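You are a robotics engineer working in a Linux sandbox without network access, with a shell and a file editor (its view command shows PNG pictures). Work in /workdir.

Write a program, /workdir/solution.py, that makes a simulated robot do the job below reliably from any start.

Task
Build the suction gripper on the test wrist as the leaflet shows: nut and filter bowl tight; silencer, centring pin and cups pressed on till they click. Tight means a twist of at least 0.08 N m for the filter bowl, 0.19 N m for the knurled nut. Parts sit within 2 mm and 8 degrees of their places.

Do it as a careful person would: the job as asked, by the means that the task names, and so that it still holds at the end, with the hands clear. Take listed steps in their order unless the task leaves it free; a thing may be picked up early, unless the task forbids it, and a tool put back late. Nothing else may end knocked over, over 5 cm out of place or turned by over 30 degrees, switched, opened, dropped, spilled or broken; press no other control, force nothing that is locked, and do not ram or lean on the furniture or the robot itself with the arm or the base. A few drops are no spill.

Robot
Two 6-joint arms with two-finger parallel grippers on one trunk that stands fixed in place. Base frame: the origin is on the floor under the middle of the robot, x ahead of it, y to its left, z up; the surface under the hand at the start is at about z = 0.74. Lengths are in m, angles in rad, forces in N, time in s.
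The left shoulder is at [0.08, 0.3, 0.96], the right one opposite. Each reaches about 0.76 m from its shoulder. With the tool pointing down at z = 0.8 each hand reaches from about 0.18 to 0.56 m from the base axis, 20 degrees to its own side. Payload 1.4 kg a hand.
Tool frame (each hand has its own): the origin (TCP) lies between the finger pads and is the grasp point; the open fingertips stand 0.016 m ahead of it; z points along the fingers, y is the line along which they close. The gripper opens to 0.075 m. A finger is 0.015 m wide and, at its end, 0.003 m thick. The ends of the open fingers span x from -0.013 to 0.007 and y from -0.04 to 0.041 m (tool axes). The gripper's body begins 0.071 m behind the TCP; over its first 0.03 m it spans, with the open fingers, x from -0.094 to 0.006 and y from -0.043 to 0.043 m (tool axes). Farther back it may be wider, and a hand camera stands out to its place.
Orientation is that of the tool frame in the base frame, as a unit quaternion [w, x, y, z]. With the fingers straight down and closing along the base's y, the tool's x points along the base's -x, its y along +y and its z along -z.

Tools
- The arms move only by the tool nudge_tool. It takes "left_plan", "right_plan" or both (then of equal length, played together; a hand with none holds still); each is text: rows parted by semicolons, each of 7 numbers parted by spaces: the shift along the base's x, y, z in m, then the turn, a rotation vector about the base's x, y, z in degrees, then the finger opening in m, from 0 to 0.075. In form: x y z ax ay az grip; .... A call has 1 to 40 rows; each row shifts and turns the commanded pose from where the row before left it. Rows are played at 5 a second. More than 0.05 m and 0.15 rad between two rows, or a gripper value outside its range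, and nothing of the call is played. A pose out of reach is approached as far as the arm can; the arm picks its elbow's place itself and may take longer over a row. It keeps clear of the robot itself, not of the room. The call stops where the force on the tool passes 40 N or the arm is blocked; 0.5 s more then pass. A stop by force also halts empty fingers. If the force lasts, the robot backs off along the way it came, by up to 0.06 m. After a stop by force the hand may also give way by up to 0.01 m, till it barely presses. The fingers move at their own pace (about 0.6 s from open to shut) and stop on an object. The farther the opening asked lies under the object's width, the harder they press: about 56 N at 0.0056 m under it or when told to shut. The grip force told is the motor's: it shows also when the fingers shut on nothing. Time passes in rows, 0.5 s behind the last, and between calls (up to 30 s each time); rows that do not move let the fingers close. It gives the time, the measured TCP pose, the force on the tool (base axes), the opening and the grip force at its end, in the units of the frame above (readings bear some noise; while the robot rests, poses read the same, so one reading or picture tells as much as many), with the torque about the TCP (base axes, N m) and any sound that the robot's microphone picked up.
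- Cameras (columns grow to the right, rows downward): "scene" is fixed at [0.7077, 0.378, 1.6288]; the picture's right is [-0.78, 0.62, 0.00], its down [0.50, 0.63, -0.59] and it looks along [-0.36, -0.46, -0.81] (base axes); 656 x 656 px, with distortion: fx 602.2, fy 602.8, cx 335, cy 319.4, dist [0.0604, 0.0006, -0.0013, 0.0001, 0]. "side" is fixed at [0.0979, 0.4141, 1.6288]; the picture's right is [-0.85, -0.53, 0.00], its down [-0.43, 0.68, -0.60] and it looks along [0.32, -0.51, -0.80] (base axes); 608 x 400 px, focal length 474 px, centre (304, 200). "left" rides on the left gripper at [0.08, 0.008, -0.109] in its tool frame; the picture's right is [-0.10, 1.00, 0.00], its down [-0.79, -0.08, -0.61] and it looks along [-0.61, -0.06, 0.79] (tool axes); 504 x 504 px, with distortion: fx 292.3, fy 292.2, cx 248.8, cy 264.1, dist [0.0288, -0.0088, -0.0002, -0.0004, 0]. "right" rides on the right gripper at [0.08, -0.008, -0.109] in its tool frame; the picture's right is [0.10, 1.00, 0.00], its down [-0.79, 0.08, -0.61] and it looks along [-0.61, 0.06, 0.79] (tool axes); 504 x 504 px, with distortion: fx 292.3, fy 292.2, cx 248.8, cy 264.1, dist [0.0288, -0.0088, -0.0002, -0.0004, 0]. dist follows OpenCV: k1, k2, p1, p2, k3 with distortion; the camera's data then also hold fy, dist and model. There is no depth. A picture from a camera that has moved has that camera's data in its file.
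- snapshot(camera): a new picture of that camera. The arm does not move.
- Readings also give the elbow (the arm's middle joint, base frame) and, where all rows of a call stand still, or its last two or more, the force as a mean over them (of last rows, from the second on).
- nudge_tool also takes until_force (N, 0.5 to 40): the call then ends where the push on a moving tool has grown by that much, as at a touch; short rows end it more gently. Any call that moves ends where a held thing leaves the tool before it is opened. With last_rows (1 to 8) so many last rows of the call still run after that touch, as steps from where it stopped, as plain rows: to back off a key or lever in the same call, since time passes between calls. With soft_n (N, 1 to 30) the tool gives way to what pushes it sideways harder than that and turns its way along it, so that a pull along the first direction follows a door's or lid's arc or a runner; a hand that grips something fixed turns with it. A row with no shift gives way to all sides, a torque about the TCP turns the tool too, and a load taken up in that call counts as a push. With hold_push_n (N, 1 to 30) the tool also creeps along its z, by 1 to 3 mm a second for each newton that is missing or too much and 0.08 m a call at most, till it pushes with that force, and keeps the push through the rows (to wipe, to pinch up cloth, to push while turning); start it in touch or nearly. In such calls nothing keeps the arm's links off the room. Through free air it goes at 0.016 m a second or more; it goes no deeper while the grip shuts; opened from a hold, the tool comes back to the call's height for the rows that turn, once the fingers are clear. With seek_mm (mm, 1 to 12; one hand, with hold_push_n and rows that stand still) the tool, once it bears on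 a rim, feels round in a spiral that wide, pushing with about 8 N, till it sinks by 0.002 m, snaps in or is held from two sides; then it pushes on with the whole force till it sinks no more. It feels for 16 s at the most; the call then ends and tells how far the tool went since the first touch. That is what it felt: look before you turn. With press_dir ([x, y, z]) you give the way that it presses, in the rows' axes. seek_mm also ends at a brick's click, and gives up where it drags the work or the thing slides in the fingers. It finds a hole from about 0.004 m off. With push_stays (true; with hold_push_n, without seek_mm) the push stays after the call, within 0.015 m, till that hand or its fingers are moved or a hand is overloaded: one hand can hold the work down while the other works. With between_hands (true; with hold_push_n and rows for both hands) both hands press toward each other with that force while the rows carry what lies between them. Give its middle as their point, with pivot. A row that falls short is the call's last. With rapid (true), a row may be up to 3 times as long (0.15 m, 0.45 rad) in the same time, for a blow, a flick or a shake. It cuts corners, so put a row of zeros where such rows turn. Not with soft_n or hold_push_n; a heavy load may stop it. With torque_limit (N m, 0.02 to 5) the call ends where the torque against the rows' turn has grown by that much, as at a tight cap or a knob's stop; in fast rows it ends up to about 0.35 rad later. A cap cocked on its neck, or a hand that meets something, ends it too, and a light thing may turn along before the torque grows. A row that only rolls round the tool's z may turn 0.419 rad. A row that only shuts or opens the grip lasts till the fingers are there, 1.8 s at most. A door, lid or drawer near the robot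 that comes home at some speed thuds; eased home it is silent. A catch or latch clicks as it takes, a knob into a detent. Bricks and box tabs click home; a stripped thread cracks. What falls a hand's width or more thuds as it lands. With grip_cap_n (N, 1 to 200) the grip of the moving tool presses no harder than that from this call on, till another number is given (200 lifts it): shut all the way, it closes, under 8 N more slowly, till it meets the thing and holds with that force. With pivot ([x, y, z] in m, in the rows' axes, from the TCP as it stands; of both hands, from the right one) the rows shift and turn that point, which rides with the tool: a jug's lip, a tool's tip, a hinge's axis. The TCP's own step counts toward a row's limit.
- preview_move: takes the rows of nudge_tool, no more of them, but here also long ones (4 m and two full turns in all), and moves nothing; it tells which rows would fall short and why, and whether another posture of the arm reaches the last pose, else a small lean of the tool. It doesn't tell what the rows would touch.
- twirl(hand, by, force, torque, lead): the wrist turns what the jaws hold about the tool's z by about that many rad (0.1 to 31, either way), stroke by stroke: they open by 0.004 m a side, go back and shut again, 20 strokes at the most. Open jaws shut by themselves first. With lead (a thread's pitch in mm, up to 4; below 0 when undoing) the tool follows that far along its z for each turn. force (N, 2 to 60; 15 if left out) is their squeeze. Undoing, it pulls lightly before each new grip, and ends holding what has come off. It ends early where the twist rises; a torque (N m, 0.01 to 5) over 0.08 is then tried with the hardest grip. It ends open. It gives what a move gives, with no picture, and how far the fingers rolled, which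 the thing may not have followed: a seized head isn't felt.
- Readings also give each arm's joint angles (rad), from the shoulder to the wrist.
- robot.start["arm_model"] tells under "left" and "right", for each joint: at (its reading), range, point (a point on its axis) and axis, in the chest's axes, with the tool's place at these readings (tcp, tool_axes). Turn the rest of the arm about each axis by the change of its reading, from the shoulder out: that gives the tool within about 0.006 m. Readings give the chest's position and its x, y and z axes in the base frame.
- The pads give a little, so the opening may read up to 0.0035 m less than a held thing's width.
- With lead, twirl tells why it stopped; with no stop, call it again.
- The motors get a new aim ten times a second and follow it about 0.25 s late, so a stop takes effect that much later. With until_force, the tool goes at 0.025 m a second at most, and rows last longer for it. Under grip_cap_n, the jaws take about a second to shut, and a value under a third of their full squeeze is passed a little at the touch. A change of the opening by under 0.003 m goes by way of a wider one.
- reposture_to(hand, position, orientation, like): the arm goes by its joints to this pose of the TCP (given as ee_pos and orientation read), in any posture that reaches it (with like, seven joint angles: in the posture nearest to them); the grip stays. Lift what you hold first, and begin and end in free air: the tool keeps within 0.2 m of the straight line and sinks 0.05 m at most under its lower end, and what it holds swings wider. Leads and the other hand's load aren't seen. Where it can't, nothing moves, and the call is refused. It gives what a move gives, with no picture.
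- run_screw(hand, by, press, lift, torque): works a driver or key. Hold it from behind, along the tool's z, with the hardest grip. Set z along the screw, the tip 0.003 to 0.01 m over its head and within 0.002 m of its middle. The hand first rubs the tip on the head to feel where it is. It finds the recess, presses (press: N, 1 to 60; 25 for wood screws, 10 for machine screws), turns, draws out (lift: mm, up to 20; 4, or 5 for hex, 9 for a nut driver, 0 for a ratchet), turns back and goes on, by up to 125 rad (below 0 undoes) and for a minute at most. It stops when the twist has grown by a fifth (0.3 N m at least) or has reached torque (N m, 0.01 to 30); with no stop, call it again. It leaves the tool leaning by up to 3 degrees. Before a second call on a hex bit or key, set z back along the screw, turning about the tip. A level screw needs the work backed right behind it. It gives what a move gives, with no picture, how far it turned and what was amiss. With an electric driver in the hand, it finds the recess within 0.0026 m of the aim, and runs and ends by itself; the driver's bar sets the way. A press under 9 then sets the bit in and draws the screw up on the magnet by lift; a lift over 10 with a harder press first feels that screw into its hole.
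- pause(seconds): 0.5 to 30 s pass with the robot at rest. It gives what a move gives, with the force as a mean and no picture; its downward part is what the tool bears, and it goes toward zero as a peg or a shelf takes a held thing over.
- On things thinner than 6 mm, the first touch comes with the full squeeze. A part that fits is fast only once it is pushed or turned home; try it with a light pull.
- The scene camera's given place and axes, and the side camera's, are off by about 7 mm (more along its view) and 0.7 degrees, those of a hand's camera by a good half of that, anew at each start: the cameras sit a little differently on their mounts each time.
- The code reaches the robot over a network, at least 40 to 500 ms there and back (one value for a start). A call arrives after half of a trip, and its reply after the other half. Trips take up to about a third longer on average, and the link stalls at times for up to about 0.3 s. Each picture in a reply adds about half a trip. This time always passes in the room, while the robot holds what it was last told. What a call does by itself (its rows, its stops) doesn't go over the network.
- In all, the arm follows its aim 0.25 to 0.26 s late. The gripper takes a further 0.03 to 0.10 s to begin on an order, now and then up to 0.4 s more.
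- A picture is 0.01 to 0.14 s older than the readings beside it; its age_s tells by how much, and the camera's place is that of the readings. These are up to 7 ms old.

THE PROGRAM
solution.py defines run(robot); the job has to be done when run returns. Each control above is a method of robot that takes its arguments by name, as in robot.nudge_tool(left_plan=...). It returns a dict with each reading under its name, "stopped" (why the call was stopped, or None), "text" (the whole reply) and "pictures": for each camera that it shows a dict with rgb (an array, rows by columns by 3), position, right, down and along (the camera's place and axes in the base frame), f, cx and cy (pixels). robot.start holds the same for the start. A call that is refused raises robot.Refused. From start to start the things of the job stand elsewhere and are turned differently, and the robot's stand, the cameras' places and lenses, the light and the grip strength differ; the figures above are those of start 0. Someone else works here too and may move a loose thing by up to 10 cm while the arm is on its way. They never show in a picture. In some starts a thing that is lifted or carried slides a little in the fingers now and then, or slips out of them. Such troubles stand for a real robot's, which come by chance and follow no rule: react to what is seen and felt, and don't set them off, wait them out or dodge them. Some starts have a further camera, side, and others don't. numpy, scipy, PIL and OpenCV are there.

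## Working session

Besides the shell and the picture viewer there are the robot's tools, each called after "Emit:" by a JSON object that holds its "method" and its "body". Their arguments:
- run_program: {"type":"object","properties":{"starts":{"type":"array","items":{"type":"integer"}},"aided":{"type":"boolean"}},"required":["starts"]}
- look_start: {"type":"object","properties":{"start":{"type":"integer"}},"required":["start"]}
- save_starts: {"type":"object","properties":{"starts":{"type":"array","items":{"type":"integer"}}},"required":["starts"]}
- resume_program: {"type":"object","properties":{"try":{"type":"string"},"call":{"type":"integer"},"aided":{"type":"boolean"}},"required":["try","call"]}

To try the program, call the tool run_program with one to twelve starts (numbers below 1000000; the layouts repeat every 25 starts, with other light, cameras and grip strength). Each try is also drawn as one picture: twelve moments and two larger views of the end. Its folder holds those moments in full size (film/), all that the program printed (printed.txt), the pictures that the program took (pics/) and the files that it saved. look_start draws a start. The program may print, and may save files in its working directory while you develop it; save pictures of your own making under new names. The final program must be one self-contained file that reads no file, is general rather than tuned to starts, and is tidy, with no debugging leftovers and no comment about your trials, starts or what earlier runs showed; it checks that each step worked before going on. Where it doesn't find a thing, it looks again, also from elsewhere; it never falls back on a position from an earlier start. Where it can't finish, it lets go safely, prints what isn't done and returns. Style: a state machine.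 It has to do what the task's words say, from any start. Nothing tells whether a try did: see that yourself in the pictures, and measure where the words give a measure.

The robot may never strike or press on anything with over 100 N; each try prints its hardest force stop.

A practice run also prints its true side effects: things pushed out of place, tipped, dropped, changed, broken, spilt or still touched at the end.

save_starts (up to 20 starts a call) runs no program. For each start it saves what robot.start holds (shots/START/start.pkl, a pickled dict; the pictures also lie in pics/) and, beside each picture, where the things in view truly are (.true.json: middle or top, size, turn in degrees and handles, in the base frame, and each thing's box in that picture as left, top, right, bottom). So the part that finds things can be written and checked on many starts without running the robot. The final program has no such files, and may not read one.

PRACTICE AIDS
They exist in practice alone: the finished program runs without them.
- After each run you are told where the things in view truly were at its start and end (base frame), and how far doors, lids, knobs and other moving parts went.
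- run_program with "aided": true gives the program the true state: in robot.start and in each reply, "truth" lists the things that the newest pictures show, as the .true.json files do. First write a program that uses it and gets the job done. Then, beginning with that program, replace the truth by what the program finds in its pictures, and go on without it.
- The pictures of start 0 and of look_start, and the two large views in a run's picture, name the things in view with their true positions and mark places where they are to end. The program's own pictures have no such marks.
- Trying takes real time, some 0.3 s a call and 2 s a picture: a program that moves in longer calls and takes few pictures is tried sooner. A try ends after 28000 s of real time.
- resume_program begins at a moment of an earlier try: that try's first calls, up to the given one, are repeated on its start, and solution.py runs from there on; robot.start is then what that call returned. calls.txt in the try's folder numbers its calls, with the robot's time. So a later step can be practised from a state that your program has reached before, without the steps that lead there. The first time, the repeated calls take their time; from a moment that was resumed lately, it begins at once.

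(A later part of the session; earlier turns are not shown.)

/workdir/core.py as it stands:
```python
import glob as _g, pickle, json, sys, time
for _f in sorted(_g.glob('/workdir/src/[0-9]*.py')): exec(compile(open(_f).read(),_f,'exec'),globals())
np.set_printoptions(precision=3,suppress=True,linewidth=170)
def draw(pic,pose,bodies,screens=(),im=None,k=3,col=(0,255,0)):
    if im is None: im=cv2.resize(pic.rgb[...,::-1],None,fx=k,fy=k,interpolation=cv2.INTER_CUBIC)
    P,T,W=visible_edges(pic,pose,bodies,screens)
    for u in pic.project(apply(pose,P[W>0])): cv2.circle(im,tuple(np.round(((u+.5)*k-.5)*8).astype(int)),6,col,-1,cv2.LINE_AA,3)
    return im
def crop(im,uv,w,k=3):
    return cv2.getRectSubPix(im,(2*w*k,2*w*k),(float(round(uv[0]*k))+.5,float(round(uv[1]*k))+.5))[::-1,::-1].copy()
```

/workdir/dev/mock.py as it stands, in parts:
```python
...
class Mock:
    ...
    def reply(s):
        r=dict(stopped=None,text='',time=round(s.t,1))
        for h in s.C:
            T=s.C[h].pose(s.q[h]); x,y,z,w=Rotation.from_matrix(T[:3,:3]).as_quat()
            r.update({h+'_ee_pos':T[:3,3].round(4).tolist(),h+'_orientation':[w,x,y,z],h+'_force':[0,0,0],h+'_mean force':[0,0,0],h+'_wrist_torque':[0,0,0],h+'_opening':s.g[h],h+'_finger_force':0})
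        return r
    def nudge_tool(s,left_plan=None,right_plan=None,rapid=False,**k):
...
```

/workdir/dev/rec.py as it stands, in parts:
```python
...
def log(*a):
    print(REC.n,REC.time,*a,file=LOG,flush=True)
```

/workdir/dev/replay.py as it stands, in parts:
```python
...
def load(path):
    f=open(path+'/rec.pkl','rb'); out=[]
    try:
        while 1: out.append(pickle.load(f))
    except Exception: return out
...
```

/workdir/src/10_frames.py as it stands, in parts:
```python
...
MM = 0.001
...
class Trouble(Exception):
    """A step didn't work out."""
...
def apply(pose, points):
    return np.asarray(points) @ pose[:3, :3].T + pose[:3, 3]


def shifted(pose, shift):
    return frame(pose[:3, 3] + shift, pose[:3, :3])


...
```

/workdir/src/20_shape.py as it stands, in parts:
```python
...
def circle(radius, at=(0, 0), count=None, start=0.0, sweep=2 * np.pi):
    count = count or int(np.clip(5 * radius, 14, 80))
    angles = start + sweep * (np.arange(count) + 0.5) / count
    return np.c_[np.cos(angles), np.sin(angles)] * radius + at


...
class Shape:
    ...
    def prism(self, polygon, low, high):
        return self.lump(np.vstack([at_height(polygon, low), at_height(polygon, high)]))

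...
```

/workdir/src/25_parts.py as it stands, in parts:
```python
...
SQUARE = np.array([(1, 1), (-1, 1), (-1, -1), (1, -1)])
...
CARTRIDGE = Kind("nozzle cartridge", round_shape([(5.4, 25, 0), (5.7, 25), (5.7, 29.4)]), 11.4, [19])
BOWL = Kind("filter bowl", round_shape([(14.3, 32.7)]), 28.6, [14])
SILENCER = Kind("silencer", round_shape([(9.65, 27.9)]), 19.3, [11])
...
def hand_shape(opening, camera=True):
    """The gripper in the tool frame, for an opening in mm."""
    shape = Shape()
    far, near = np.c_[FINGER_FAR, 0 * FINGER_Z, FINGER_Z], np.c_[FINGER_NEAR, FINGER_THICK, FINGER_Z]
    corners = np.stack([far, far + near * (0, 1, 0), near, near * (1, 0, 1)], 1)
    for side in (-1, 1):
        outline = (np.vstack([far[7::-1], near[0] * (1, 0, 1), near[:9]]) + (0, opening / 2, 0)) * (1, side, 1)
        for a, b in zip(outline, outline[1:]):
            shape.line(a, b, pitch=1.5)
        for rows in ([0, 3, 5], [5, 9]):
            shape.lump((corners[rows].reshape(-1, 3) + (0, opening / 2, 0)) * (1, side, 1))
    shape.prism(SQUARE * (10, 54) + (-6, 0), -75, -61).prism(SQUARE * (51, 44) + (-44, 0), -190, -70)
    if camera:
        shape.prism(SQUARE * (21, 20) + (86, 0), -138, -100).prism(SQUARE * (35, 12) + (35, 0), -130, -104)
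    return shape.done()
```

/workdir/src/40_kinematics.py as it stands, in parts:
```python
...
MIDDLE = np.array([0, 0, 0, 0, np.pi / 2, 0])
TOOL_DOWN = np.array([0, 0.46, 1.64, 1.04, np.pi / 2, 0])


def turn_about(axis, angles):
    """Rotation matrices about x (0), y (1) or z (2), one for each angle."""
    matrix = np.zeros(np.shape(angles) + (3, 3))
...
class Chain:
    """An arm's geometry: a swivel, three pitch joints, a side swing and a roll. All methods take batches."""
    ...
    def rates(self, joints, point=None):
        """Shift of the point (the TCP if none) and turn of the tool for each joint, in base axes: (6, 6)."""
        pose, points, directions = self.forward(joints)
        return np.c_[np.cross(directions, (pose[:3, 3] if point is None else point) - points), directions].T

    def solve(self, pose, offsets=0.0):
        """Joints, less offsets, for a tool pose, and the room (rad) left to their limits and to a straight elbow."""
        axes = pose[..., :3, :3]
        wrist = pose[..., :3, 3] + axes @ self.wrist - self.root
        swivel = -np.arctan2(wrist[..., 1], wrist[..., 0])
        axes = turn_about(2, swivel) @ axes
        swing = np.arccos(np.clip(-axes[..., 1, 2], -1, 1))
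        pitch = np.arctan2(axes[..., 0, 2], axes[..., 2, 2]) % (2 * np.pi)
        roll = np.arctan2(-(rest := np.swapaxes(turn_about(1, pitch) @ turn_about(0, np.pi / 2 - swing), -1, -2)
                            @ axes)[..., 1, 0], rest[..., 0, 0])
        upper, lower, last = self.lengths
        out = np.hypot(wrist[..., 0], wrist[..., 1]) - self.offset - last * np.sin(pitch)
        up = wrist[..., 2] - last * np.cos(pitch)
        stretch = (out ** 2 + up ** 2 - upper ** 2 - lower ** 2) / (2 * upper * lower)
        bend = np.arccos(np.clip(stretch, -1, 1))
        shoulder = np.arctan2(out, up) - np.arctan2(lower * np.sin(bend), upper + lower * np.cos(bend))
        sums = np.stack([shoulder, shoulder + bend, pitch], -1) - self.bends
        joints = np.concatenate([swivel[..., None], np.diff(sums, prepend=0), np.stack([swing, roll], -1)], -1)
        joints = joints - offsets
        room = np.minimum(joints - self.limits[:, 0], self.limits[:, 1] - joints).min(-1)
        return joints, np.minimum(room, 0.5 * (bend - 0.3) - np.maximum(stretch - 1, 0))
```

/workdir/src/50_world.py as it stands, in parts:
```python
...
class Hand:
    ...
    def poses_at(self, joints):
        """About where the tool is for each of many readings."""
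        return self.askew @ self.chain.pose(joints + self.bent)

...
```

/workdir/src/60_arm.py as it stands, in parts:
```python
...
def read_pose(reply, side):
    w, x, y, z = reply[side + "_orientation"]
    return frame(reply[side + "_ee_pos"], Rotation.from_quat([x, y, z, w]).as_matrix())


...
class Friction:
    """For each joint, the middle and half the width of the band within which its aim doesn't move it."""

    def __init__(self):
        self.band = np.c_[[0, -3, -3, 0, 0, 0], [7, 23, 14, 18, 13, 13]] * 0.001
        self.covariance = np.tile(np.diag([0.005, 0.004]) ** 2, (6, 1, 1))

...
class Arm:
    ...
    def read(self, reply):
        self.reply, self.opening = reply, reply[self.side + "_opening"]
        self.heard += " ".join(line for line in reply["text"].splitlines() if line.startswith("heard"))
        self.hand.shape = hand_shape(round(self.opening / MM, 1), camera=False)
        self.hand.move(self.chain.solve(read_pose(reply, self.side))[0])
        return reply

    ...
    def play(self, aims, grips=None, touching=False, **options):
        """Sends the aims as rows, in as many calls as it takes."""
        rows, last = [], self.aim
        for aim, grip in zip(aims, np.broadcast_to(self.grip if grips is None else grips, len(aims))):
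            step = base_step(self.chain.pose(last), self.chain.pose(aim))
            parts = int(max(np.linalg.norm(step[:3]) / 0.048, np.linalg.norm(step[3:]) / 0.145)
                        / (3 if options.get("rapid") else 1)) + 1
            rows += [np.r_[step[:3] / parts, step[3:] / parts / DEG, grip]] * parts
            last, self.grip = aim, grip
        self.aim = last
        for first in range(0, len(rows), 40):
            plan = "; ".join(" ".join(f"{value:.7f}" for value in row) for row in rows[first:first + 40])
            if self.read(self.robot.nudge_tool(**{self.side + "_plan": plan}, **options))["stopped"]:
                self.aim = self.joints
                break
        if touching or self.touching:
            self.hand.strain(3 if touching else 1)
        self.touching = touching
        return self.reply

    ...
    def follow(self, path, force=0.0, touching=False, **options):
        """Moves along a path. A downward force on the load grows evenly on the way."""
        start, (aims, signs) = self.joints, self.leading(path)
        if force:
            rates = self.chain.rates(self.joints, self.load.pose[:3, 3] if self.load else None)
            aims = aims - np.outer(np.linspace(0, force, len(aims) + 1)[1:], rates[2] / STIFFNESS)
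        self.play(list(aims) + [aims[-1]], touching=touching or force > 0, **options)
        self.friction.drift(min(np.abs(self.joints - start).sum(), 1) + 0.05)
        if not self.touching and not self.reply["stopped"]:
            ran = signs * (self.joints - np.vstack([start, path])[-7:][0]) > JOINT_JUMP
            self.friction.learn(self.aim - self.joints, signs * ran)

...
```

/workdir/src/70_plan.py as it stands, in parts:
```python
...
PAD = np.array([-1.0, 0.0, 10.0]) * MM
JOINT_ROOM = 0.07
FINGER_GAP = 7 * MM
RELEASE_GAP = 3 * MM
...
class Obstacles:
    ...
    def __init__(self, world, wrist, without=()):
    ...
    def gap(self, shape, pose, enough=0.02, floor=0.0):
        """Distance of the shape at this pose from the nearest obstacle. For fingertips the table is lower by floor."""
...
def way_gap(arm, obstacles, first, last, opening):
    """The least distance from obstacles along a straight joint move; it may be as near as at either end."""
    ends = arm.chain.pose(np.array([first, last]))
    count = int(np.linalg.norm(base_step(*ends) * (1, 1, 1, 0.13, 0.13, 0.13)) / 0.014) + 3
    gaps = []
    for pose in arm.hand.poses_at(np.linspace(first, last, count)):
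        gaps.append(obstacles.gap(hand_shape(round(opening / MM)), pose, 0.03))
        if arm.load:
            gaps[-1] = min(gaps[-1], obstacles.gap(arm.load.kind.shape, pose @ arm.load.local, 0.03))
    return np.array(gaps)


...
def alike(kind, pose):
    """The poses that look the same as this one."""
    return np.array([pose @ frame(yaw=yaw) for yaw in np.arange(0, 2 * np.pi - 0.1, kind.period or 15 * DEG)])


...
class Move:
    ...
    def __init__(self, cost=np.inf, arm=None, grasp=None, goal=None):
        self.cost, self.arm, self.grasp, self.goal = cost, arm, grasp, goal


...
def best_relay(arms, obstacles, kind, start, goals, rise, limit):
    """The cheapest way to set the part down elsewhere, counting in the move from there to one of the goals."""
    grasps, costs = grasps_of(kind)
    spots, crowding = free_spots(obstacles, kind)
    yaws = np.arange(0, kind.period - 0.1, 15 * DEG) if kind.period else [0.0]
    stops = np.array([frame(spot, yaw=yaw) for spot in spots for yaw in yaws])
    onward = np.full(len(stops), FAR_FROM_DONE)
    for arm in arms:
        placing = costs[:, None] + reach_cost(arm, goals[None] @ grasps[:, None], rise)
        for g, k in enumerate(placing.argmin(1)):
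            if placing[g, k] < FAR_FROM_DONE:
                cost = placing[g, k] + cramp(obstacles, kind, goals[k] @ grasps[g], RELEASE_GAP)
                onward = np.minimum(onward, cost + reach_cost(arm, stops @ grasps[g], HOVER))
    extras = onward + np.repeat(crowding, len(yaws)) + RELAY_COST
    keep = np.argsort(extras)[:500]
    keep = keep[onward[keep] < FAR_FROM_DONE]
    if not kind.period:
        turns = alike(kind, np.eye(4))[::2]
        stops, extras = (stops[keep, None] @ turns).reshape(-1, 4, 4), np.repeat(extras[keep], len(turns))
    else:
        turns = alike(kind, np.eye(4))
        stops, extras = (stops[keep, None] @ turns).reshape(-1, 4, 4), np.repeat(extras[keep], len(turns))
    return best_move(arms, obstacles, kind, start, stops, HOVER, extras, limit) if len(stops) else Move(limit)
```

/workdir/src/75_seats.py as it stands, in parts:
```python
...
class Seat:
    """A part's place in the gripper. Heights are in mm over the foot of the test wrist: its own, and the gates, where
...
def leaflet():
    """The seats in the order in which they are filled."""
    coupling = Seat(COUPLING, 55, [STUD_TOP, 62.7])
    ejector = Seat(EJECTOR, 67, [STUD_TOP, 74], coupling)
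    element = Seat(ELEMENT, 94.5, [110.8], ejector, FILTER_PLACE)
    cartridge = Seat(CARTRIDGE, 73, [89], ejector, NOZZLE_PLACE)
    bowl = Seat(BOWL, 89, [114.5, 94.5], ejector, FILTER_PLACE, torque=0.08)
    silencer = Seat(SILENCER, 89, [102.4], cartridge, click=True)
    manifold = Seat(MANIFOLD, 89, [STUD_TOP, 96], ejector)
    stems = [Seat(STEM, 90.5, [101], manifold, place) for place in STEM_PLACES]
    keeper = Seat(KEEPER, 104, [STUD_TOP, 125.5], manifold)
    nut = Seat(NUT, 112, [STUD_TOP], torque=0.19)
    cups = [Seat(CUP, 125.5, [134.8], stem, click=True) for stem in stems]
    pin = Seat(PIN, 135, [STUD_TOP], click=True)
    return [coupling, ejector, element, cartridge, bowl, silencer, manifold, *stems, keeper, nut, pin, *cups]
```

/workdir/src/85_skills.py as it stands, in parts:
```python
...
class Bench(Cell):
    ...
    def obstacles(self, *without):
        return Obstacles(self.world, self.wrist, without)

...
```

Emit:
{"method": "run_program", "body": {"starts": [0], "aided": true}}

```text
start 0: the program ran to its end; ended at 84 s after 400 calls; force stops 0; side effects: none; picture: runs/015_start0/film.png
truly, at the start (base frame, m): coupling middle [0.359, -0.104, 0.749], turned -17.0 degrees; ejector body middle [0.483, 0.121, 0.762], turned 28.0 degrees; nozzle cartridge middle [0.62, -0.254, 0.755], turned 34.0 degrees; filter element middle [0.607, -0.194, 0.75], turned 73.0 degrees; manifold middle [0.322, 0.158, 0.746], turned -104.0 degrees; keeper plate middle [0.317, 0.039, 0.744], turned 16.0 degrees; cup stem middle [0.446, -0.23, 0.762], turned 52.0 degrees; cup stem middle [0.269, -0.188, 0.762], turned -63.0 degrees; cup stem middle [0.375, -0.309, 0.762], turned -76.0 degrees; cup stem middle [0.598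, -0.359, 0.762], turned -78.0 degrees; silencer middle [0.394, 0.022, 0.754], turned -41.0 degrees; filter bowl middle [0.529, 0.015, 0.757], turned -60.0 degrees; knurled nut middle [0.629, 0.018, 0.751], turned -9.0 degrees; centring pin middle [0.432, -0.371, 0.752], turned 14.0 degrees; suction cup middle [0.305, -0.399, 0.751], turned -151.0 degrees; suction cup middle [0.589, -0.075, 0.751], turned -111.0 degrees
truly, at the end (base frame, m): coupling middle [0.359, -0.104, 0.749], turned -17.0 degrees; ejector body middle [0.483, 0.121, 0.762], turned 28.0 degrees; nozzle cartridge middle [0.62, -0.254, 0.755], turned 34.0 degrees; filter element middle [0.607, -0.194, 0.75], turned 73.0 degrees; manifold middle [0.322, 0.158, 0.746], turned -104.0 degrees; keeper plate middle [0.317, 0.039, 0.744], turned 16.0 degrees; cup stem middle [0.446, -0.23, 0.762], turned 52.0 degrees; cup stem middle [0.269, -0.188, 0.762], turned -63.0 degrees; cup stem middle [0.375, -0.309, 0.762], turned -76.0 degrees; cup stem middle [0.598, -0.359, 0.762], turned -78.0 degrees; silencer middle [0.394, 0.022, 0.754], turned -41.0 degrees; filter bowl middle [0.529, 0.015, 0.757], turned -60.0 degrees; knurled nut middle [0.629, 0.018, 0.751], turned -9.0 degrees; centring pin middle [0.432, -0.371, 0.752], turned 14.0 degrees; suction cup middle [0.305, -0.399, 0.751], turned -151.0 degrees; suction cup middle [0.589, -0.075, 0.751], turned -111.0 degrees
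every row is in reach
right hand would fall short: row 32, 33, 34, 35, 36, 37, 38, 39 (row 32: the arm would meet the robot's body; short by 0.008 m and 0.0 rad; no clear posture reaches the last pose from here; it does with the tool turned by [-0.087, 0.506, 0.122] rad about the base axes)
calls 400 sim 0.0 cpu 5
```

```bash
cd /workdir && export OMP_NUM_THREADS=1 OPENBLAS_NUM_THREADS=1 && cat > /tmp/a.py <<'E'
from core import *
import re,collections
from scipy.optimize import least_squares
D=pickle.load(open('runs/015_start0/prev.pkl','rb'))
B_=[];F=[]
for side,P,t in D:
    m=re.search(r"\(row (\d+): the arm would meet the robot's body",t)
    if m and int(m[1])>1: B_.append(shifted(P[int(m[1])-1],(.003,0,0)))
    elif 'every row' in t: F.append(P[-1])
B_=np.array(B_);F=np.array(F); print(len(B_),len(F))
def box(p,lo,hi):
    q=np.maximum(lo-p,p-hi); return np.linalg.norm(np.maximum(q,0),axis=-1)+np.minimum(q.max(-1),0)
def parts(T,p):
    S=np.array([[p[4],0,p[5]],[p[9],0,p[10]],[0,0,p[11]]]); R=np.array([0.03,p[6],p[7]])
    P=np.einsum('nij,kj->nki',T[:,:3,:3],S)+T[:,None,:3,3]
    slab=box(P,np.array([-1,-p[2],.6]),np.array([p[0],p[2],p[1]]))-R
    cyl=np.hypot(P[...,0]-p[8],np.abs(P[...,1])-.3)-p[3]-R
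    pole=np.hypot(P[...,0]-p[12],P[...,1])-p[13]-R
    return np.c_[slab,cyl,pole]
def d(T,p): return parts(T,p).min(1)
p0=np.array([.155,.85,.45,.055,.08,-.11,.05,.03,.06,0,-.07,0,0,.05])
r=least_squares(lambda p:np.r_[np.r_[d(B_,p),np.minimum(d(F,p),0)]*1000,(p-p0)*50],p0,loss='soft_l1',f_scale=3,x_scale=.01); p=r.x
print(p); e=d(B_,p)*1000; print(np.percentile(e,[0,5,25,50,75,95,100])); print(np.sort(d(F,p)*1000)[:10]); print(collections.Counter(parts(B_,p).argmin(1).tolist()))
for i in np.argsort(-e)[:12]: print(B_[i,:3,3],apply(B_[i],(0.08,0,-.109)),(parts(B_,p)[i]*1000).round())
E
python /tmp/a.py
```

```text
206 193
[ 0.147  0.807  0.415 -0.001  0.112 -0.091  0.089  0.059  0.102 -0.037 -0.036  0.03  -0.047  0.029]
[-24.356 -13.25   -4.296   0.892   5.488  13.872  43.811]
[-26.122 -23.849 -21.347 -18.899 -13.794 -13.324 -12.223 -10.546  -9.737  -9.525]
Counter({0: 61, 2: 58, 1: 50, 3: 20, 4: 17})
[ 0.225 -0.272  0.89 ] [ 0.116 -0.235  0.961] [ 96.  75.  46.  44.  56.  78. 209. 286. 307.]
[ 0.243 -0.205  0.891] [ 0.128 -0.232  0.956] [ 90.  86.  63.  34. 100. 124. 225. 250. 276.]
[ 0.171 -0.476  0.869] [ 0.081 -0.382  0.906] [ 35.  46.  33.  49. 107. 148. 332. 413. 453.]
[0.177 0.485 0.898] [0.115 0.375 0.946] [ 77.  78.  55.  31. 123. 157. 333. 428. 463.]
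[ 0.237 -0.44   0.821] [ 0.151 -0.541  0.847] [106.  27.  44. 224. 106. 135. 524. 406. 430.]
[0.237 0.436 0.912] [0.136 0.354 0.949] [ 78.  96.  77.  21. 111. 152. 327. 410. 451.]
[ 0.249 -0.351  0.894] [ 0.143 -0.273  0.925] [ 54.  86.  75.  17.  72. 116. 262. 347. 391.]
[0.213 0.015 0.827] [ 0.122 -0.064  0.889] [ 22.  16.  17. 193. 213. 243. 114. 157. 184.]
[ 0.177 -0.342  0.914] [ 0.111 -0.243  0.978] [111.  72.  29.  46.  14.  39. 210. 309. 334.]
[0.231 0.113 0.806] [0.185 0.223 0.87 ] [ 14.  14.  30.  65. 157. 182. 271. 184. 213.]
[ 0.219 -0.442  0.879] [ 0.137 -0.352  0.937] [ 70.  63.  42.  14. 112. 140. 320. 414. 442.]
[ 0.231 -0.309  0.81 ] [ 0.204 -0.193  0.873] [ 34.  14.  28. 131.  48.  76. 242. 314. 340.]
```

```bash
cd /workdir && export OMP_NUM_THREADS=1 OPENBLAS_NUM_THREADS=1 && cat > /tmp/b.py <<'E'
exec(open('/tmp/a.py').read().split('def parts')[0])
def parts(T,p):
    S=np.array([[p[4],p[9],p[5]],[p[4],-p[9],p[5]],[p[6],p[7],-.068],[p[6],-p[7],-.068],[0,.03,.01],[0,-.03,.01],[p[10],p[11],-.1],[p[10],-p[11],-.1]])
    R=np.array([p[14],p[14],0,0,0,0,0,0])
    P=np.einsum('nij,kj->nki',T[:,:3,:3],S)+T[:,None,:3,3]
    slab=box(P,np.array([-1,-p[2],.6]),np.array([p[0],p[2],p[1]]))-R
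    cyl=np.hypot(P[...,0]-p[8],np.abs(P[...,1])-.3)-p[3]-R
    pole=np.hypot(P[...,0]-p[12],P[...,1])-p[13]-R
    return np.c_[slab,cyl,pole]
def d(T,p): return parts(T,p).min(1)
p0=np.array([.165,.86,.45,.055,.085,-.11,0,.05,.06,.01,-.09,.04,0,.05,.025])
r=least_squares(lambda p:np.r_[np.r_[d(B_,p),np.minimum(d(F,p),0)]*1000,(p-p0)*50],p0,loss='soft_l1',f_scale=3,x_scale=.01); p=r.x
print(p); e=d(B_,p)*1000; print(np.percentile(e,[0,5,25,50,75,95,100])); print(np.sort(d(F,p)*1000)[:10]); print(collections.Counter(parts(B_,p).argmin(1).tolist()))
for i in np.argsort(-e)[:12]: print(B_[i,:3,3],apply(B_[i],(0.08,0,-.109)),parts(B_,p)[i].argmin(),e[i].round())
c=np.einsum('nij,j->ni',B_[:,:3,:3],(0.08,0,-.109))+B_[:,:3,3]
im=np.full((500,1000,3),255,np.uint8)
for T,k in zip(B_,c):
    for q,col in ((T[:3,3],(255,0,0)),(k,(0,0,255))):
        cv2.circle(im,(int(q[0]*1400),int((1.07-q[2])*1400)),2,col,-1); cv2.circle(im,(int(500+q[0]*800),int(abs(q[1])*800)),2,col,-1)
cv2.imwrite('v/b.png',im)
E
python /tmp/b.py
```

```text
206 193
[ 0.178  0.878  0.456  0.026  0.088 -0.122 -0.01   0.05   0.113 -0.016 -0.073  0.059 -0.009  0.031 -0.008]
[-16.904 -11.488  -2.928  -0.182   4.716  17.196  37.747]
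[-9.046 -8.504 -7.58  -6.804 -6.454 -5.591 -2.832 -2.768 -2.695 -2.583]
Counter({4: 38, 0: 36, 2: 27, 1: 25, 5: 23, 8: 14, 3: 14, 11: 8, 6: 6, 10: 5, 9: 5, 14: 2, 7: 2, 15: 1})
[ 0.225 -0.272  0.89 ] [ 0.116 -0.235  0.961] 8 38.0
[0.177 0.485 0.898] [0.115 0.375 0.946] 5 36.0
[ 0.243 -0.205  0.891] [ 0.128 -0.232  0.956] 8 31.0
[ 0.177 -0.342  0.914] [ 0.111 -0.243  0.978] 5 27.0
[0.231 0.017 0.779] [ 0.317 -0.074  0.832] 6 25.0
[ 0.219 -0.442  0.879] [ 0.137 -0.352  0.937] 9 23.0
[0.237 0.436 0.912] [0.136 0.354 0.949] 8 21.0
[ 0.267 -0.104  0.793] [ 0.341 -0.056  0.895] 7 21.0
[ 0.171 -0.476  0.869] [ 0.081 -0.382  0.906] 4 19.0
[ 0.219 -0.172  0.868] [ 0.133 -0.25   0.937] 8 19.0
[ 0.237 -0.179  0.79 ] [ 0.279 -0.281  0.868] 2 17.0
[0.213 0.116 0.823] [0.307 0.059 0.903] 4 17.0
```

View /workdir/v/b.png

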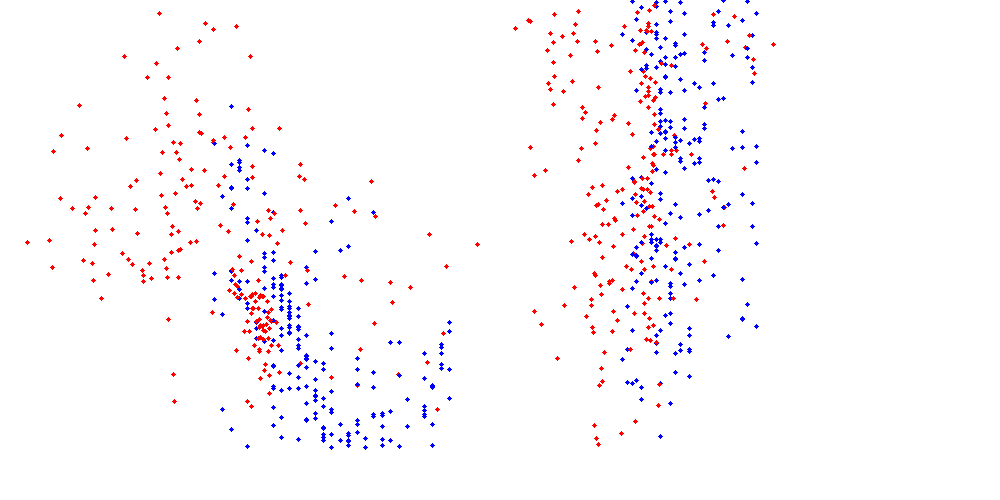

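```bash
cd /workdir && export OMP_NUM_THREADS=1 OPENBLAS_NUM_THREADS=1 && cat > /tmp/b.py <<'E'
exec(open('/tmp/a.py').read().split('def parts')[0])
ALL=[]
for side,P,t in D:
    m=re.search(r"\(row (\d+): the arm would meet the robot's body",t)
    ALL+=list(P[:int(m[1])-1] if m else P)
ALL=np.array(ALL); ALL=ALL[ALL[:,2,3]<.92]
def parts(T,p):
    S=np.array([[p[4],0,p[5]],[p[6],0,p[7]],[0,0,-.03]])
    R=np.array([.03,p[8],p[9]])
    P=np.einsum('nij,kj->nki',T[:,:3,:3],S)+T[:,None,:3,3]
    slab=box(P,np.array([-1,-p[2],.6]),np.array([p[0],p[2],p[1]]))-R
    cyl=np.hypot(P[...,0]-.06,np.abs(P[...,1])-.3)-p[3]-R
    return np.c_[slab,cyl]
def d(T,p): return parts(T,p).min(1)
B_=B_[B_[:,0,3]>.18]
from scipy.optimize import minimize
p0=np.array([.165,.87,.46,.08,.085,-.11,-.04,-.1,.07,.05])
f=lambda p:40*np.maximum(d(B_,p)+.002,0).mean()+np.maximum(-d(ALL,p)+.005,0).mean()*8
p=p0
for k in range(4): p=minimize(f,p,method='Nelder-Mead',options=dict(maxiter=1500,initial_simplex=np.vstack([p,p+np.eye(10)*.01]))).x
print(p); e=d(B_,p)*1000; print(np.percentile(e,[0,5,25,50,75,95,100])); print((d(ALL,p)<0).mean()); print(collections.Counter(parts(B_,p).argmin(1).tolist()))
for i in np.argsort(-e)[:6]: print(B_[i,:3,3],apply(B_[i],(0.08,0,-.109)),parts(B_,p)[i].argmin(),e[i].round())
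E
python /tmp/b.py
```

```text
206 193
[ 0.164  0.856  0.425  0.064  0.077 -0.127 -0.04  -0.04   0.08   0.035]
[-48.394 -29.861 -18.291 -12.245  -7.549  -2.272  -1.988]
0.08261370178468624
Counter({1: 95, 0: 54, 3: 21, 4: 4})
[0.195 0.085 0.867] [0.126 0.153 0.961] 1 -2.0
[ 0.249 -0.268  0.759] [ 0.192 -0.183  0.847] 0 -2.0
[ 0.237 -0.44   0.821] [ 0.151 -0.541  0.847] 1 -2.0
[ 0.243 -0.205  0.891] [ 0.128 -0.232  0.956] 3 -2.0
[ 0.195 -0.212  0.871] [ 0.143 -0.144  0.976] 1 -2.0
[0.189 0.324 0.931] [0.117 0.416 1.   ] 4 -2.0
```

```bash
cd /workdir && export OMP_NUM_THREADS=1 OPENBLAS_NUM_THREADS=1
cat > /tmp/a.py <<'E'
from core import *
sys.path.insert(0,'dev'); from replay import load
import re
L=load('runs/013_start21'); st=L[0][2]; C={s:Chain(st,s) for s in ('left','right')}
lag={}
for l in open('runs/013_start21/log.txt'):
    m=re.match(r'(\d+) .*lag (\[.*?\])',l)
    if m: lag[int(m[1])]=np.array(eval(m[2]))*.001
X=[];Y=[]
for i,(n,k,r) in enumerate(L):
    if n=='nudge_tool' and i in lag:
        s='left' if 'left_plan' in k else 'right'; q=C[s].solve(read_pose(r,s))[0]
        Y.append(C[s].rates(q).T@np.r_[r[s+'_force'],r[s+'_wrist_torque']]); X.append(lag[i])
X=np.array(X);Y=np.array(Y)
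for j in range(6):
    p=np.polyfit(X[:,j],Y[:,j],1); print(j,p,np.std(Y[:,j]-np.polyval(p,X[:,j])),np.std(Y[:,j]),X[:,j].min(),X[:,j].max())
print([k for k in L[-3][2].keys()])
E
python /tmp/a.py; tail -45 runs/013_start21/log.txt | cut -c1-210
```

```text
0 [-37.811  -0.001] 0.2776077785734407 0.32849587727294294 -0.008 0.01
1 [-32.248  -0.195] 1.198475155751194 1.4395833408733962 -0.047 0.046
2 [-69.907  -0.051] 0.9680243417008133 1.4992638716214195 -0.039 0.034
3 [14.945  0.066] 0.9885640109510342 1.017899615145493 -0.036000000000000004 0.041
4 [-2.452  0.004] 0.12656558775579643 0.1287772427239718 -0.025 0.024
5 [-8.296 -0.004] 0.11962875997011506 0.14072524563458574 -0.03 0.018000000000000002
['stopped', 'text', 'taken', 'truth', 'pictures']
206 404.2     set_grip relax 1 lag [1, -5, -16, 2, 0, 8] F [-0.3, 0.4, -0.2] T [-0.02, 0.01, 0.02] op 36.9/0  
207 408.9     follow screw_test 19 lag [3, 28, -30, 21, -6, 16] F [-9.6, -1.4, -1.8] T [0.06, -0.06, -0.07] op 36.9/0  
208 410.4     relax screw_test 3 lag [3, -1, -16, 3, 3, -1] F [3.4, 1.0, 0.6] T [0.03, 0.05, 0.0] op 36.9/0  
209 411.7     set_grip relax 1 lag [3, -1, -15, 0, 3, 0] F [-3.0, 0.1, 0.1] T [0.06, 0.03, -0.01] op 27.9/51  
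210 411.7   look bowl:+0.53/110/1 wris:+0.55/236/7 5/6 true [0.494, -0.147, 0.849] tilt 0 err [-1.2  1.5 -1.4]
210 411.7 * filter bowl regripped [ 0.8  1.5 92.7 -0.3 -0.1 88.7]
210 411.7 range -1.5000000000000002 0
211 416.0     follow screw_test 9 lag [3, -12, 9, -18, -16, -11] F [6.5, 1.8, 1.8] T [-0.13, 0.11, 0.07] op 27.9/50  
212 416.0   look bowl:+0.53/88/0 wris:+0.55/183/1 7/8 true [0.494, -0.147, 0.85] tilt 1 err [-0.3  0.9 -2.1]
212 416.0 * filter bowl turned [ 1.8  0.9 93.  -0.1 -0.7 45.8]
213 420.1     follow screw_test 9 lag [-1, -17, 17, -6, -25, -17] F [5.5, 2.0, 1.4] T [-0.18, 0.11, 0.08] op 27.9/51  
214 420.1   look bowl:+0.57/109/0 wris:+0.54/259/0 7/7 true [0.493, -0.147, 0.85] tilt 1 err [ 0.8  0.3 -2. ]
214 420.1 * filter bowl turned [ 1.8  0.4 93.1  0.2 -0.4  3.3]
215 423.2     relax screw_test 3 lag [5, -4, -12, 0, 2, 6] F [0.3, 1.2, -0.1] T [-0.01, 0.06, 0.01] op 27.9/50  
216 425.1     follow screw_test 5 lag [7, -45, -31, 17, 2, 11] F [-0.9, 1.3, -7.4] T [0.24, -0.11, -0.06] op 27.9/51  
217 425.1   look bowl:+0.55/109/0 wris:+0.53/271/0 6/7 true [0.49, -0.147, 0.852] tilt 1 err [ 1.   0.3 -1.3]
217 425.1 * filter bowl pulled [-1.3  0.4 95.8  0.2  0.5  3.6]
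218 428.5     follow screw_test 4 lag [5, 21, 18, -34, -9, 14] F [0.2, 1.1, 2.9] T [-0.17, 0.09, -0.05] op 27.9/51  
219 428.5   look bowl:+0.56/109/0 wris:+0.57/266/0 7/7 true [0.492, -0.147, 0.849] tilt 0 err [ 0.4  0.5 -1.2]
219 428.5 * filter bowl back [ 0.2  0.5 92.9  0.   0.4  3.7]
220 431.5     relax screw_test 3 lag [4, -4, -10, -1, 2, 6] F [-2.6, 0.9, -0.7] T [0.0, -0.08, -0.03] op 27.9/50  
221 432.8     set_grip relax 1 lag [5, -4, -9, -1, 2, 6] F [-1.4, -0.2, -1.3] T [0.0, -0.02, -0.04] op 36.9/0  
222 437.4     follow screw_test 19 lag [3, 33, -39, 22, -12, 9] F [-10.0, -2.1, -1.5] T [0.08, -0.01, -0.02] op 36.9/0  
223 438.9     relax screw_test 3 lag [6, 0, -16, 0, 3, 0] F [-2.8, -0.3, -1.6] T [0.03, 0.03, 0.05] op 36.9/0  
224 440.2     set_grip relax 1 lag [5, 4, -22, 7, 2, -1] F [1.7, 0.6, -0.1] T [-0.01, -0.03, 0.0] op 27.9/50  
225 440.2   look bowl:+0.48/111/1 wris:+0.56/235/3 5/6 true [0.493, -0.147, 0.849] tilt 0 err [-0.6  0.1 -0.6]
225 440.2 * filter bowl regripped [ 0.3  0.2 93.4  0.5 -0.3 90.1]
226 443.0     relax let_go 3 lag [6, 0, -18, 1, -2, 2] F [-9.0, -1.4, -0.1] T [0.06, -0.02, -0.02] op 27.9/51  
227 445.2     set_grip let_go 1 lag [7, 1, -20, 3, -2, 3] F [-2.4, 1.3, -0.4] T [-0.02, -0.01, -0.04] op 35.3/0  
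Traceback (most recent call last):
  File "solution.py", line 1569, in run
    try: _run(REC)
         ~~~~^^^^^
  File "solution.py", line 1551, in run
    if not seat.done: checkpoint(b); do_seat(b,seat)
                                     ~~~~~~~^^^^^^^^
  File "solution.py", line 1540, in do_seat
    b.let_go(arm,b.wrist); ok=b.look(arm,part,SLID); off=ins.offset; log('RESULT',seat.kind.name,ok,mmdeg(off).round(1))
    ~~~~~~~~^^^^^^^^^^^^^
  File "solution.py", line 1327, in let_go
    arm.follow(arm.line(shifted(arm.hand.pose, UP * 0.03), 0.007))
               ~~~~~~~~^^^^^^^^^^^^^^^^^^^^^^^^^^^^^^^^^^^^^^^^^^
  File "solution.py", line 913, in line
    raise Trouble("a place is out of reach")
<run_path>.Trouble: a place is out of reach
```

```bash
cd /workdir && export OMP_NUM_THREADS=1 OPENBLAS_NUM_THREADS=1 && cat > /tmp/a.py <<'E'
from core import *
sys.path.insert(0,'dev'); from replay import load
L=load('runs/013_start21')
for i,(n,k,r) in enumerate(L):
    if n=='snapshot' and i>172:
        print(i,[(t['name'][-4:],t['centre'],t['yaw'],t['tilt']) for t in r['truth'] if t['name'] in ('filter bowl','ejector body')])
print(L[217][2]['truth'][0]); print(L[217][2]['text'])
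E
python /tmp/a.py; ls runs/013_start21 | grep cp_; sed -n 1,5p runs/013_start21/calls.txt | cut -c1-150; grep -n "checkpoint" runs/013_start21/log.txt
```

```text
174 [('body', [0.493, -0.203, 0.83], -88.0, 1), ('bowl', [0.492, -0.148, 0.852], -48.0, 1)]
176 [('body', [0.493, -0.203, 0.829], -89.0, 0), ('bowl', [0.493, -0.147, 0.85], -47.0, 0)]
178 [('body', [0.493, -0.203, 0.829], -90.0, 0), ('bowl', [0.493, -0.147, 0.85], -48.0, 0)]
180 [('body', [0.493, -0.203, 0.829], -90.0, 0), ('bowl', [0.493, -0.147, 0.85], -45.0, 0)]
182 [('body', [0.493, -0.203, 0.829], -90.0, 1), ('bowl', [0.492, -0.147, 0.85], -88.0, 1)]
184 [('body', [0.493, -0.203, 0.83], -90.0, 2), ('bowl', [0.492, -0.147, 0.85], -131.0, 2)]
187 [('body', [0.493, -0.203, 0.83], -87.0, 1), ('bowl', [0.49, -0.147, 0.851], -131.0, 1)]
189 [('body', [0.493, -0.203, 0.829], -87.0, 1), ('bowl', [0.49, -0.147, 0.851], -131.0, 1)]
195 [('body', [0.493, -0.203, 0.829], -89.0, 0), ('bowl', [0.492, -0.147, 0.85], -132.0, 0)]
197 [('body', [0.493, -0.203, 0.829], -89.0, 0), ('bowl', [0.492, -0.147, 0.85], -174.0, 0)]
199 [('body', [0.493, -0.203, 0.829], -89.0, 0), ('bowl', [0.491, -0.147, 0.849], 142.0, 0)]
202 [('body', [0.493, -0.203, 0.832], -87.0, 0), ('bowl', [0.49, -0.147, 0.853], 143.0, 0)]
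204 [('body', [0.493, -0.203, 0.83], -87.0, 0), ('bowl', [0.49, -0.147, 0.85], 143.0, 0)]
210 [('body', [0.493, -0.203, 0.829], -91.0, 0), ('bowl', [0.494, -0.147, 0.849], 140.0, 0)]
212 [('body', [0.493, -0.203, 0.829], -91.0, 1), ('bowl', [0.494, -0.147, 0.85], 97.0, 1)]
214 [('body', [0.493, -0.203, 0.829], -90.0, 1), ('bowl', [0.493, -0.147, 0.85], 55.0, 1)]
217 [('body', [0.493, -0.203, 0.832], -87.0, 1), ('bowl', [0.49, -0.147, 0.852], 55.0, 1)]
219 [('body', [0.493, -0.203, 0.829], -88.0, 0), ('bowl', [0.492, -0.147, 0.849], 55.0, 0)]
225 [('body', [0.493, -0.203, 0.829], -89.0, 0), ('bowl', [0.493, -0.147, 0.849], 55.0, 0)]
{'name': 'coupling', 'centre': [0.493, -0.203, 0.805], 'size': [0.056, 0.056, 0.019], 'yaw': -88.0, 'tilt': 0, 'foot_top_z': [0.795, 0.814]}
taken
cp_002.pkl
cp_035.pkl
cp_067.pkl
cp_094.pkl
cp_119.pkl
1 0.9 s snapshot
2 1.8 s snapshot
3 5.9 s nudge_tool
4 8.8 s nudge_tool
5 9.4 s snapshot
3:2 0.0 checkpoint
46:35 65.1 checkpoint
88:67 129.8 checkpoint
122:94 181.2 checkpoint
154:119 228.5 checkpoint
310:    if not seat.done: checkpoint(b); do_seat(b,seat)
```

```bash
cd /workdir && export OMP_NUM_THREADS=1 OPENBLAS_NUM_THREADS=1 && python - <<'E'
import re
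def sub(path,a,b):
    s=open(path).read(); assert s.count(a)==1,(path,a,s.count(a)); open(path,'w').write(s.replace(a,b))
sub('src/40_kinematics.py','''TOOL_DOWN = np.array([0, 0.46, 1.64, 1.04, np.pi / 2, 0])
''','''TOOL_DOWN = np.array([0, 0.46, 1.64, 1.04, np.pi / 2, 0])
JOINT_ROOM = 0.07
HAND_BALLS = np.array([(77, 0, -127, 30), (-40, 0, -40, 80)]) * MM
TRUNK_CORNER, POST_RADIUS = np.array([0.104, 0.125, -0.104]), 0.064
''')
sub('src/40_kinematics.py','''    def solve(self, pose, offsets=0.0):
        """Joints, less offsets, for a tool pose, and the room (rad) left to their limits and to a straight elbow."""''','''    def trunk_gap(self, joints):
        """How far the hand stays from the trunk's slab and from the posts that the arms stand on."""
        pose = self.pose(joints)
        balls = HAND_BALLS[:, :3] @ np.swapaxes(pose[..., :3, :3], -1, -2) + pose[..., None, :3, 3]
        balls[..., 1] = np.abs(balls[..., 1])
        balls -= np.abs(self.root)
        beyond = balls - TRUNK_CORNER
        slab = np.linalg.norm(np.maximum(beyond, 0), axis=-1) + np.minimum(beyond.max(-1), 0)
        return (np.minimum(slab, np.hypot(balls[..., 0], balls[..., 1]) - POST_RADIUS) - HAND_BALLS[:, 3]).min(-1)

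    def room(self, joints):
        """What is left (rad, or its like) before a joint's limit or the trunk stops the arm."""
        room = np.minimum(joints - self.limits[:, 0], self.limits[:, 1] - joints).min(-1)
        return np.minimum(room, JOINT_ROOM + 5 * self.trunk_gap(joints))

    def solve(self, pose, offsets=0.0):
        """Joints, less offsets, for a tool pose, and the room that they leave, also to a straight elbow."""''')
sub('src/40_kinematics.py','''        room = np.minimum(joints - self.limits[:, 0], self.limits[:, 1] - joints).min(-1)
        return joints, np.minimum(room, 0.5''','''        return joints, np.minimum(self.room(joints), 0.5''')
sub('src/70_plan.py','JOINT_ROOM = 0.07\n','')
sub('src/70_plan.py','''    gaps = []
    for pose in arm.hand.poses_at(np.linspace(first, last, count)):
        gaps.append(obstacles.gap(hand_shape(round(opening / MM)), pose, 0.03))
        if arm.load:
            gaps[-1] = min(gaps[-1], obstacles.gap(arm.load.kind.shape, pose @ arm.load.local, 0.03))
    return np.array(gaps)''','''    path = np.linspace(first, last, count)
    gaps = np.minimum(arm.chain.trunk_gap(path) + 0.012, 0.03)
    for k, pose in enumerate(arm.hand.poses_at(path)):
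        gaps[k] = obstacles.gap(hand_shape(round(opening / MM)), pose, gaps[k])
        if arm.load:
            gaps[k] = obstacles.gap(arm.load.kind.shape, pose @ arm.load.local, gaps[k])
    return gaps''')
sub('src/70_plan.py','''    if not kind.period:
        turns = alike(kind, np.eye(4))[::2]
        stops, extras = (stops[keep, None] @ turns).reshape(-1, 4, 4), np.repeat(extras[keep], len(turns))
    else:
        turns = alike(kind, np.eye(4))
        stops, extras = (stops[keep, None] @ turns).reshape(-1, 4, 4), np.repeat(extras[keep], len(turns))
''','''    turns = alike(kind, np.eye(4))[::1 if kind.period else 2]
    stops, extras = (stops[keep, None] @ turns).reshape(-1, 4, 4), np.repeat(extras[keep], len(turns))
''')
sub('src/25_parts.py','shape.prism(SQUARE * (10, 54) + (-6, 0), -75, -61)','shape.prism(SQUARE * (12, 54) + (-4, 0), -75, -59)')
sub('src/75_seats.py','Seat(CARTRIDGE, 73,','Seat(CARTRIDGE, 75.5,')
sub('src/75_seats.py','Seat(BOWL, 89, [114.5, 94.5],','Seat(BOWL, 93.5, [114.5],')
sub('src/75_seats.py','Seat(SILENCER, 89, [102.4],','Seat(SILENCER, 91, [105],')
sub('src/60_arm.py','''            if self.read(self.robot.nudge_tool(**{self.side + "_plan": plan}, **options))["stopped"]:
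                self.aim = self.joints
                break
''','''            reply = self.read(self.robot.nudge_tool(**{self.side + "_plan": plan}, **options))
            if reply["stopped"] or "out of reach" in reply["text"]:
                self.aim, self.friction = self.joints, Friction(0.012)
                raise Trouble(f"the {self.side} arm was stopped")
''')
sub('src/60_arm.py','''    def __init__(self):
        self.band = np.c_[[0, -3, -3, 0, 0, 0], [7, 23, 14, 18, 13, 13]] * 0.001
        self.covariance = np.tile(np.diag([0.005, 0.004]) ** 2, (6, 1, 1))''','''    def __init__(self, doubt=0.005):
        self.band = np.c_[[0, -3, -3, 0, 0, 0], [7, 23, 14, 18, 13, 13]] * 0.001
        self.covariance = np.tile(np.diag([doubt, 0.004]) ** 2, (6, 1, 1))''')
sub('src/60_arm.py','if not self.touching and not self.reply["stopped"]:','if not self.touching:')
E
cat dev/plan_all.py; python - <<'E'
from core import *
st=pickle.load(open('shots/0/start.pkl','rb')); C=Chain(st,'right'); print(C.root,C.limits,C.wrist,C.lengths, C.trunk_gap(TOOL_DOWN))
E
```

```text
import sys; sys.path.insert(0,'/workdir/dev')
from bench import *
def one(n):
    start=pickle.load(open(f'/workdir/shots/{n}/start.pkl','rb')); start['truth']=mock.truth(n); rb=Feed(start); cell=Cell(rb); aided_world(cell,layout(rb)[1]); w=cell.world; s='%2d %.2f'%(n,cell.wrist.pose[1,3]); t=time.time()
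    tilt=lambda m:'%s%d'%(m.arm.side[0],round(np.degrees(np.arccos(-m.grasp[2,2]))))
    for seat in leaflet():
        P=[b for b in w.things() if b.kind is seat.kind and not b.seat]
        part=P[0] if P else Body(w,seat.kind,w.table,frame(),spread(1,1)); goals=alike(seat.kind,cell.wrist.pose@seat.local); rise=seat.gates[0]-seat.height+.015; m=Move(goal=goals[0])
        if P:
            s+=' '+seat.kind.name.split()[-1][:3]+':'
            for k in range(3):
                ob=Obstacles(w,cell.wrist,[part]); m=best_move(cell.arms,ob,seat.kind,part.pose,goals,rise)
                r=best_relay(cell.arms,ob,seat.kind,part.pose,goals,rise,m.cost) if m.cost>2 else Move()
                if r.arm: s+=tilt(r)+'>'; part.local=inverse(w.table.pose)@r.goal
                else: break
            s+=tilt(m)+('!%.0f'%m.cost if m.cost>2.5 else '') if m.arm else 'NONE'
        part.put(cell.wrist,inverse(cell.wrist.pose)@(m.goal if m.goal is not None else goals[0]),spread(1,1)); part.seat=seat; seat.part=part
    return s+' %ds'%(time.time()-t)
import multiprocessing as mp
for s in mp.Pool(2).imap(one,[int(a) for a in sys.argv[1:]] or range(25)): print(s,flush=True)
[ 0.06 -0.3   0.96] [[-3.019  2.583]
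 [-1.536  2.059]
 [ 0.035  3.054]
 [-1.536  1.536]
 [ 0.035  3.107]
 [-2.059  2.059]] [-0.044  0.    -0.166] [0.264 0.252 0.074] 0.16427434298033852
```

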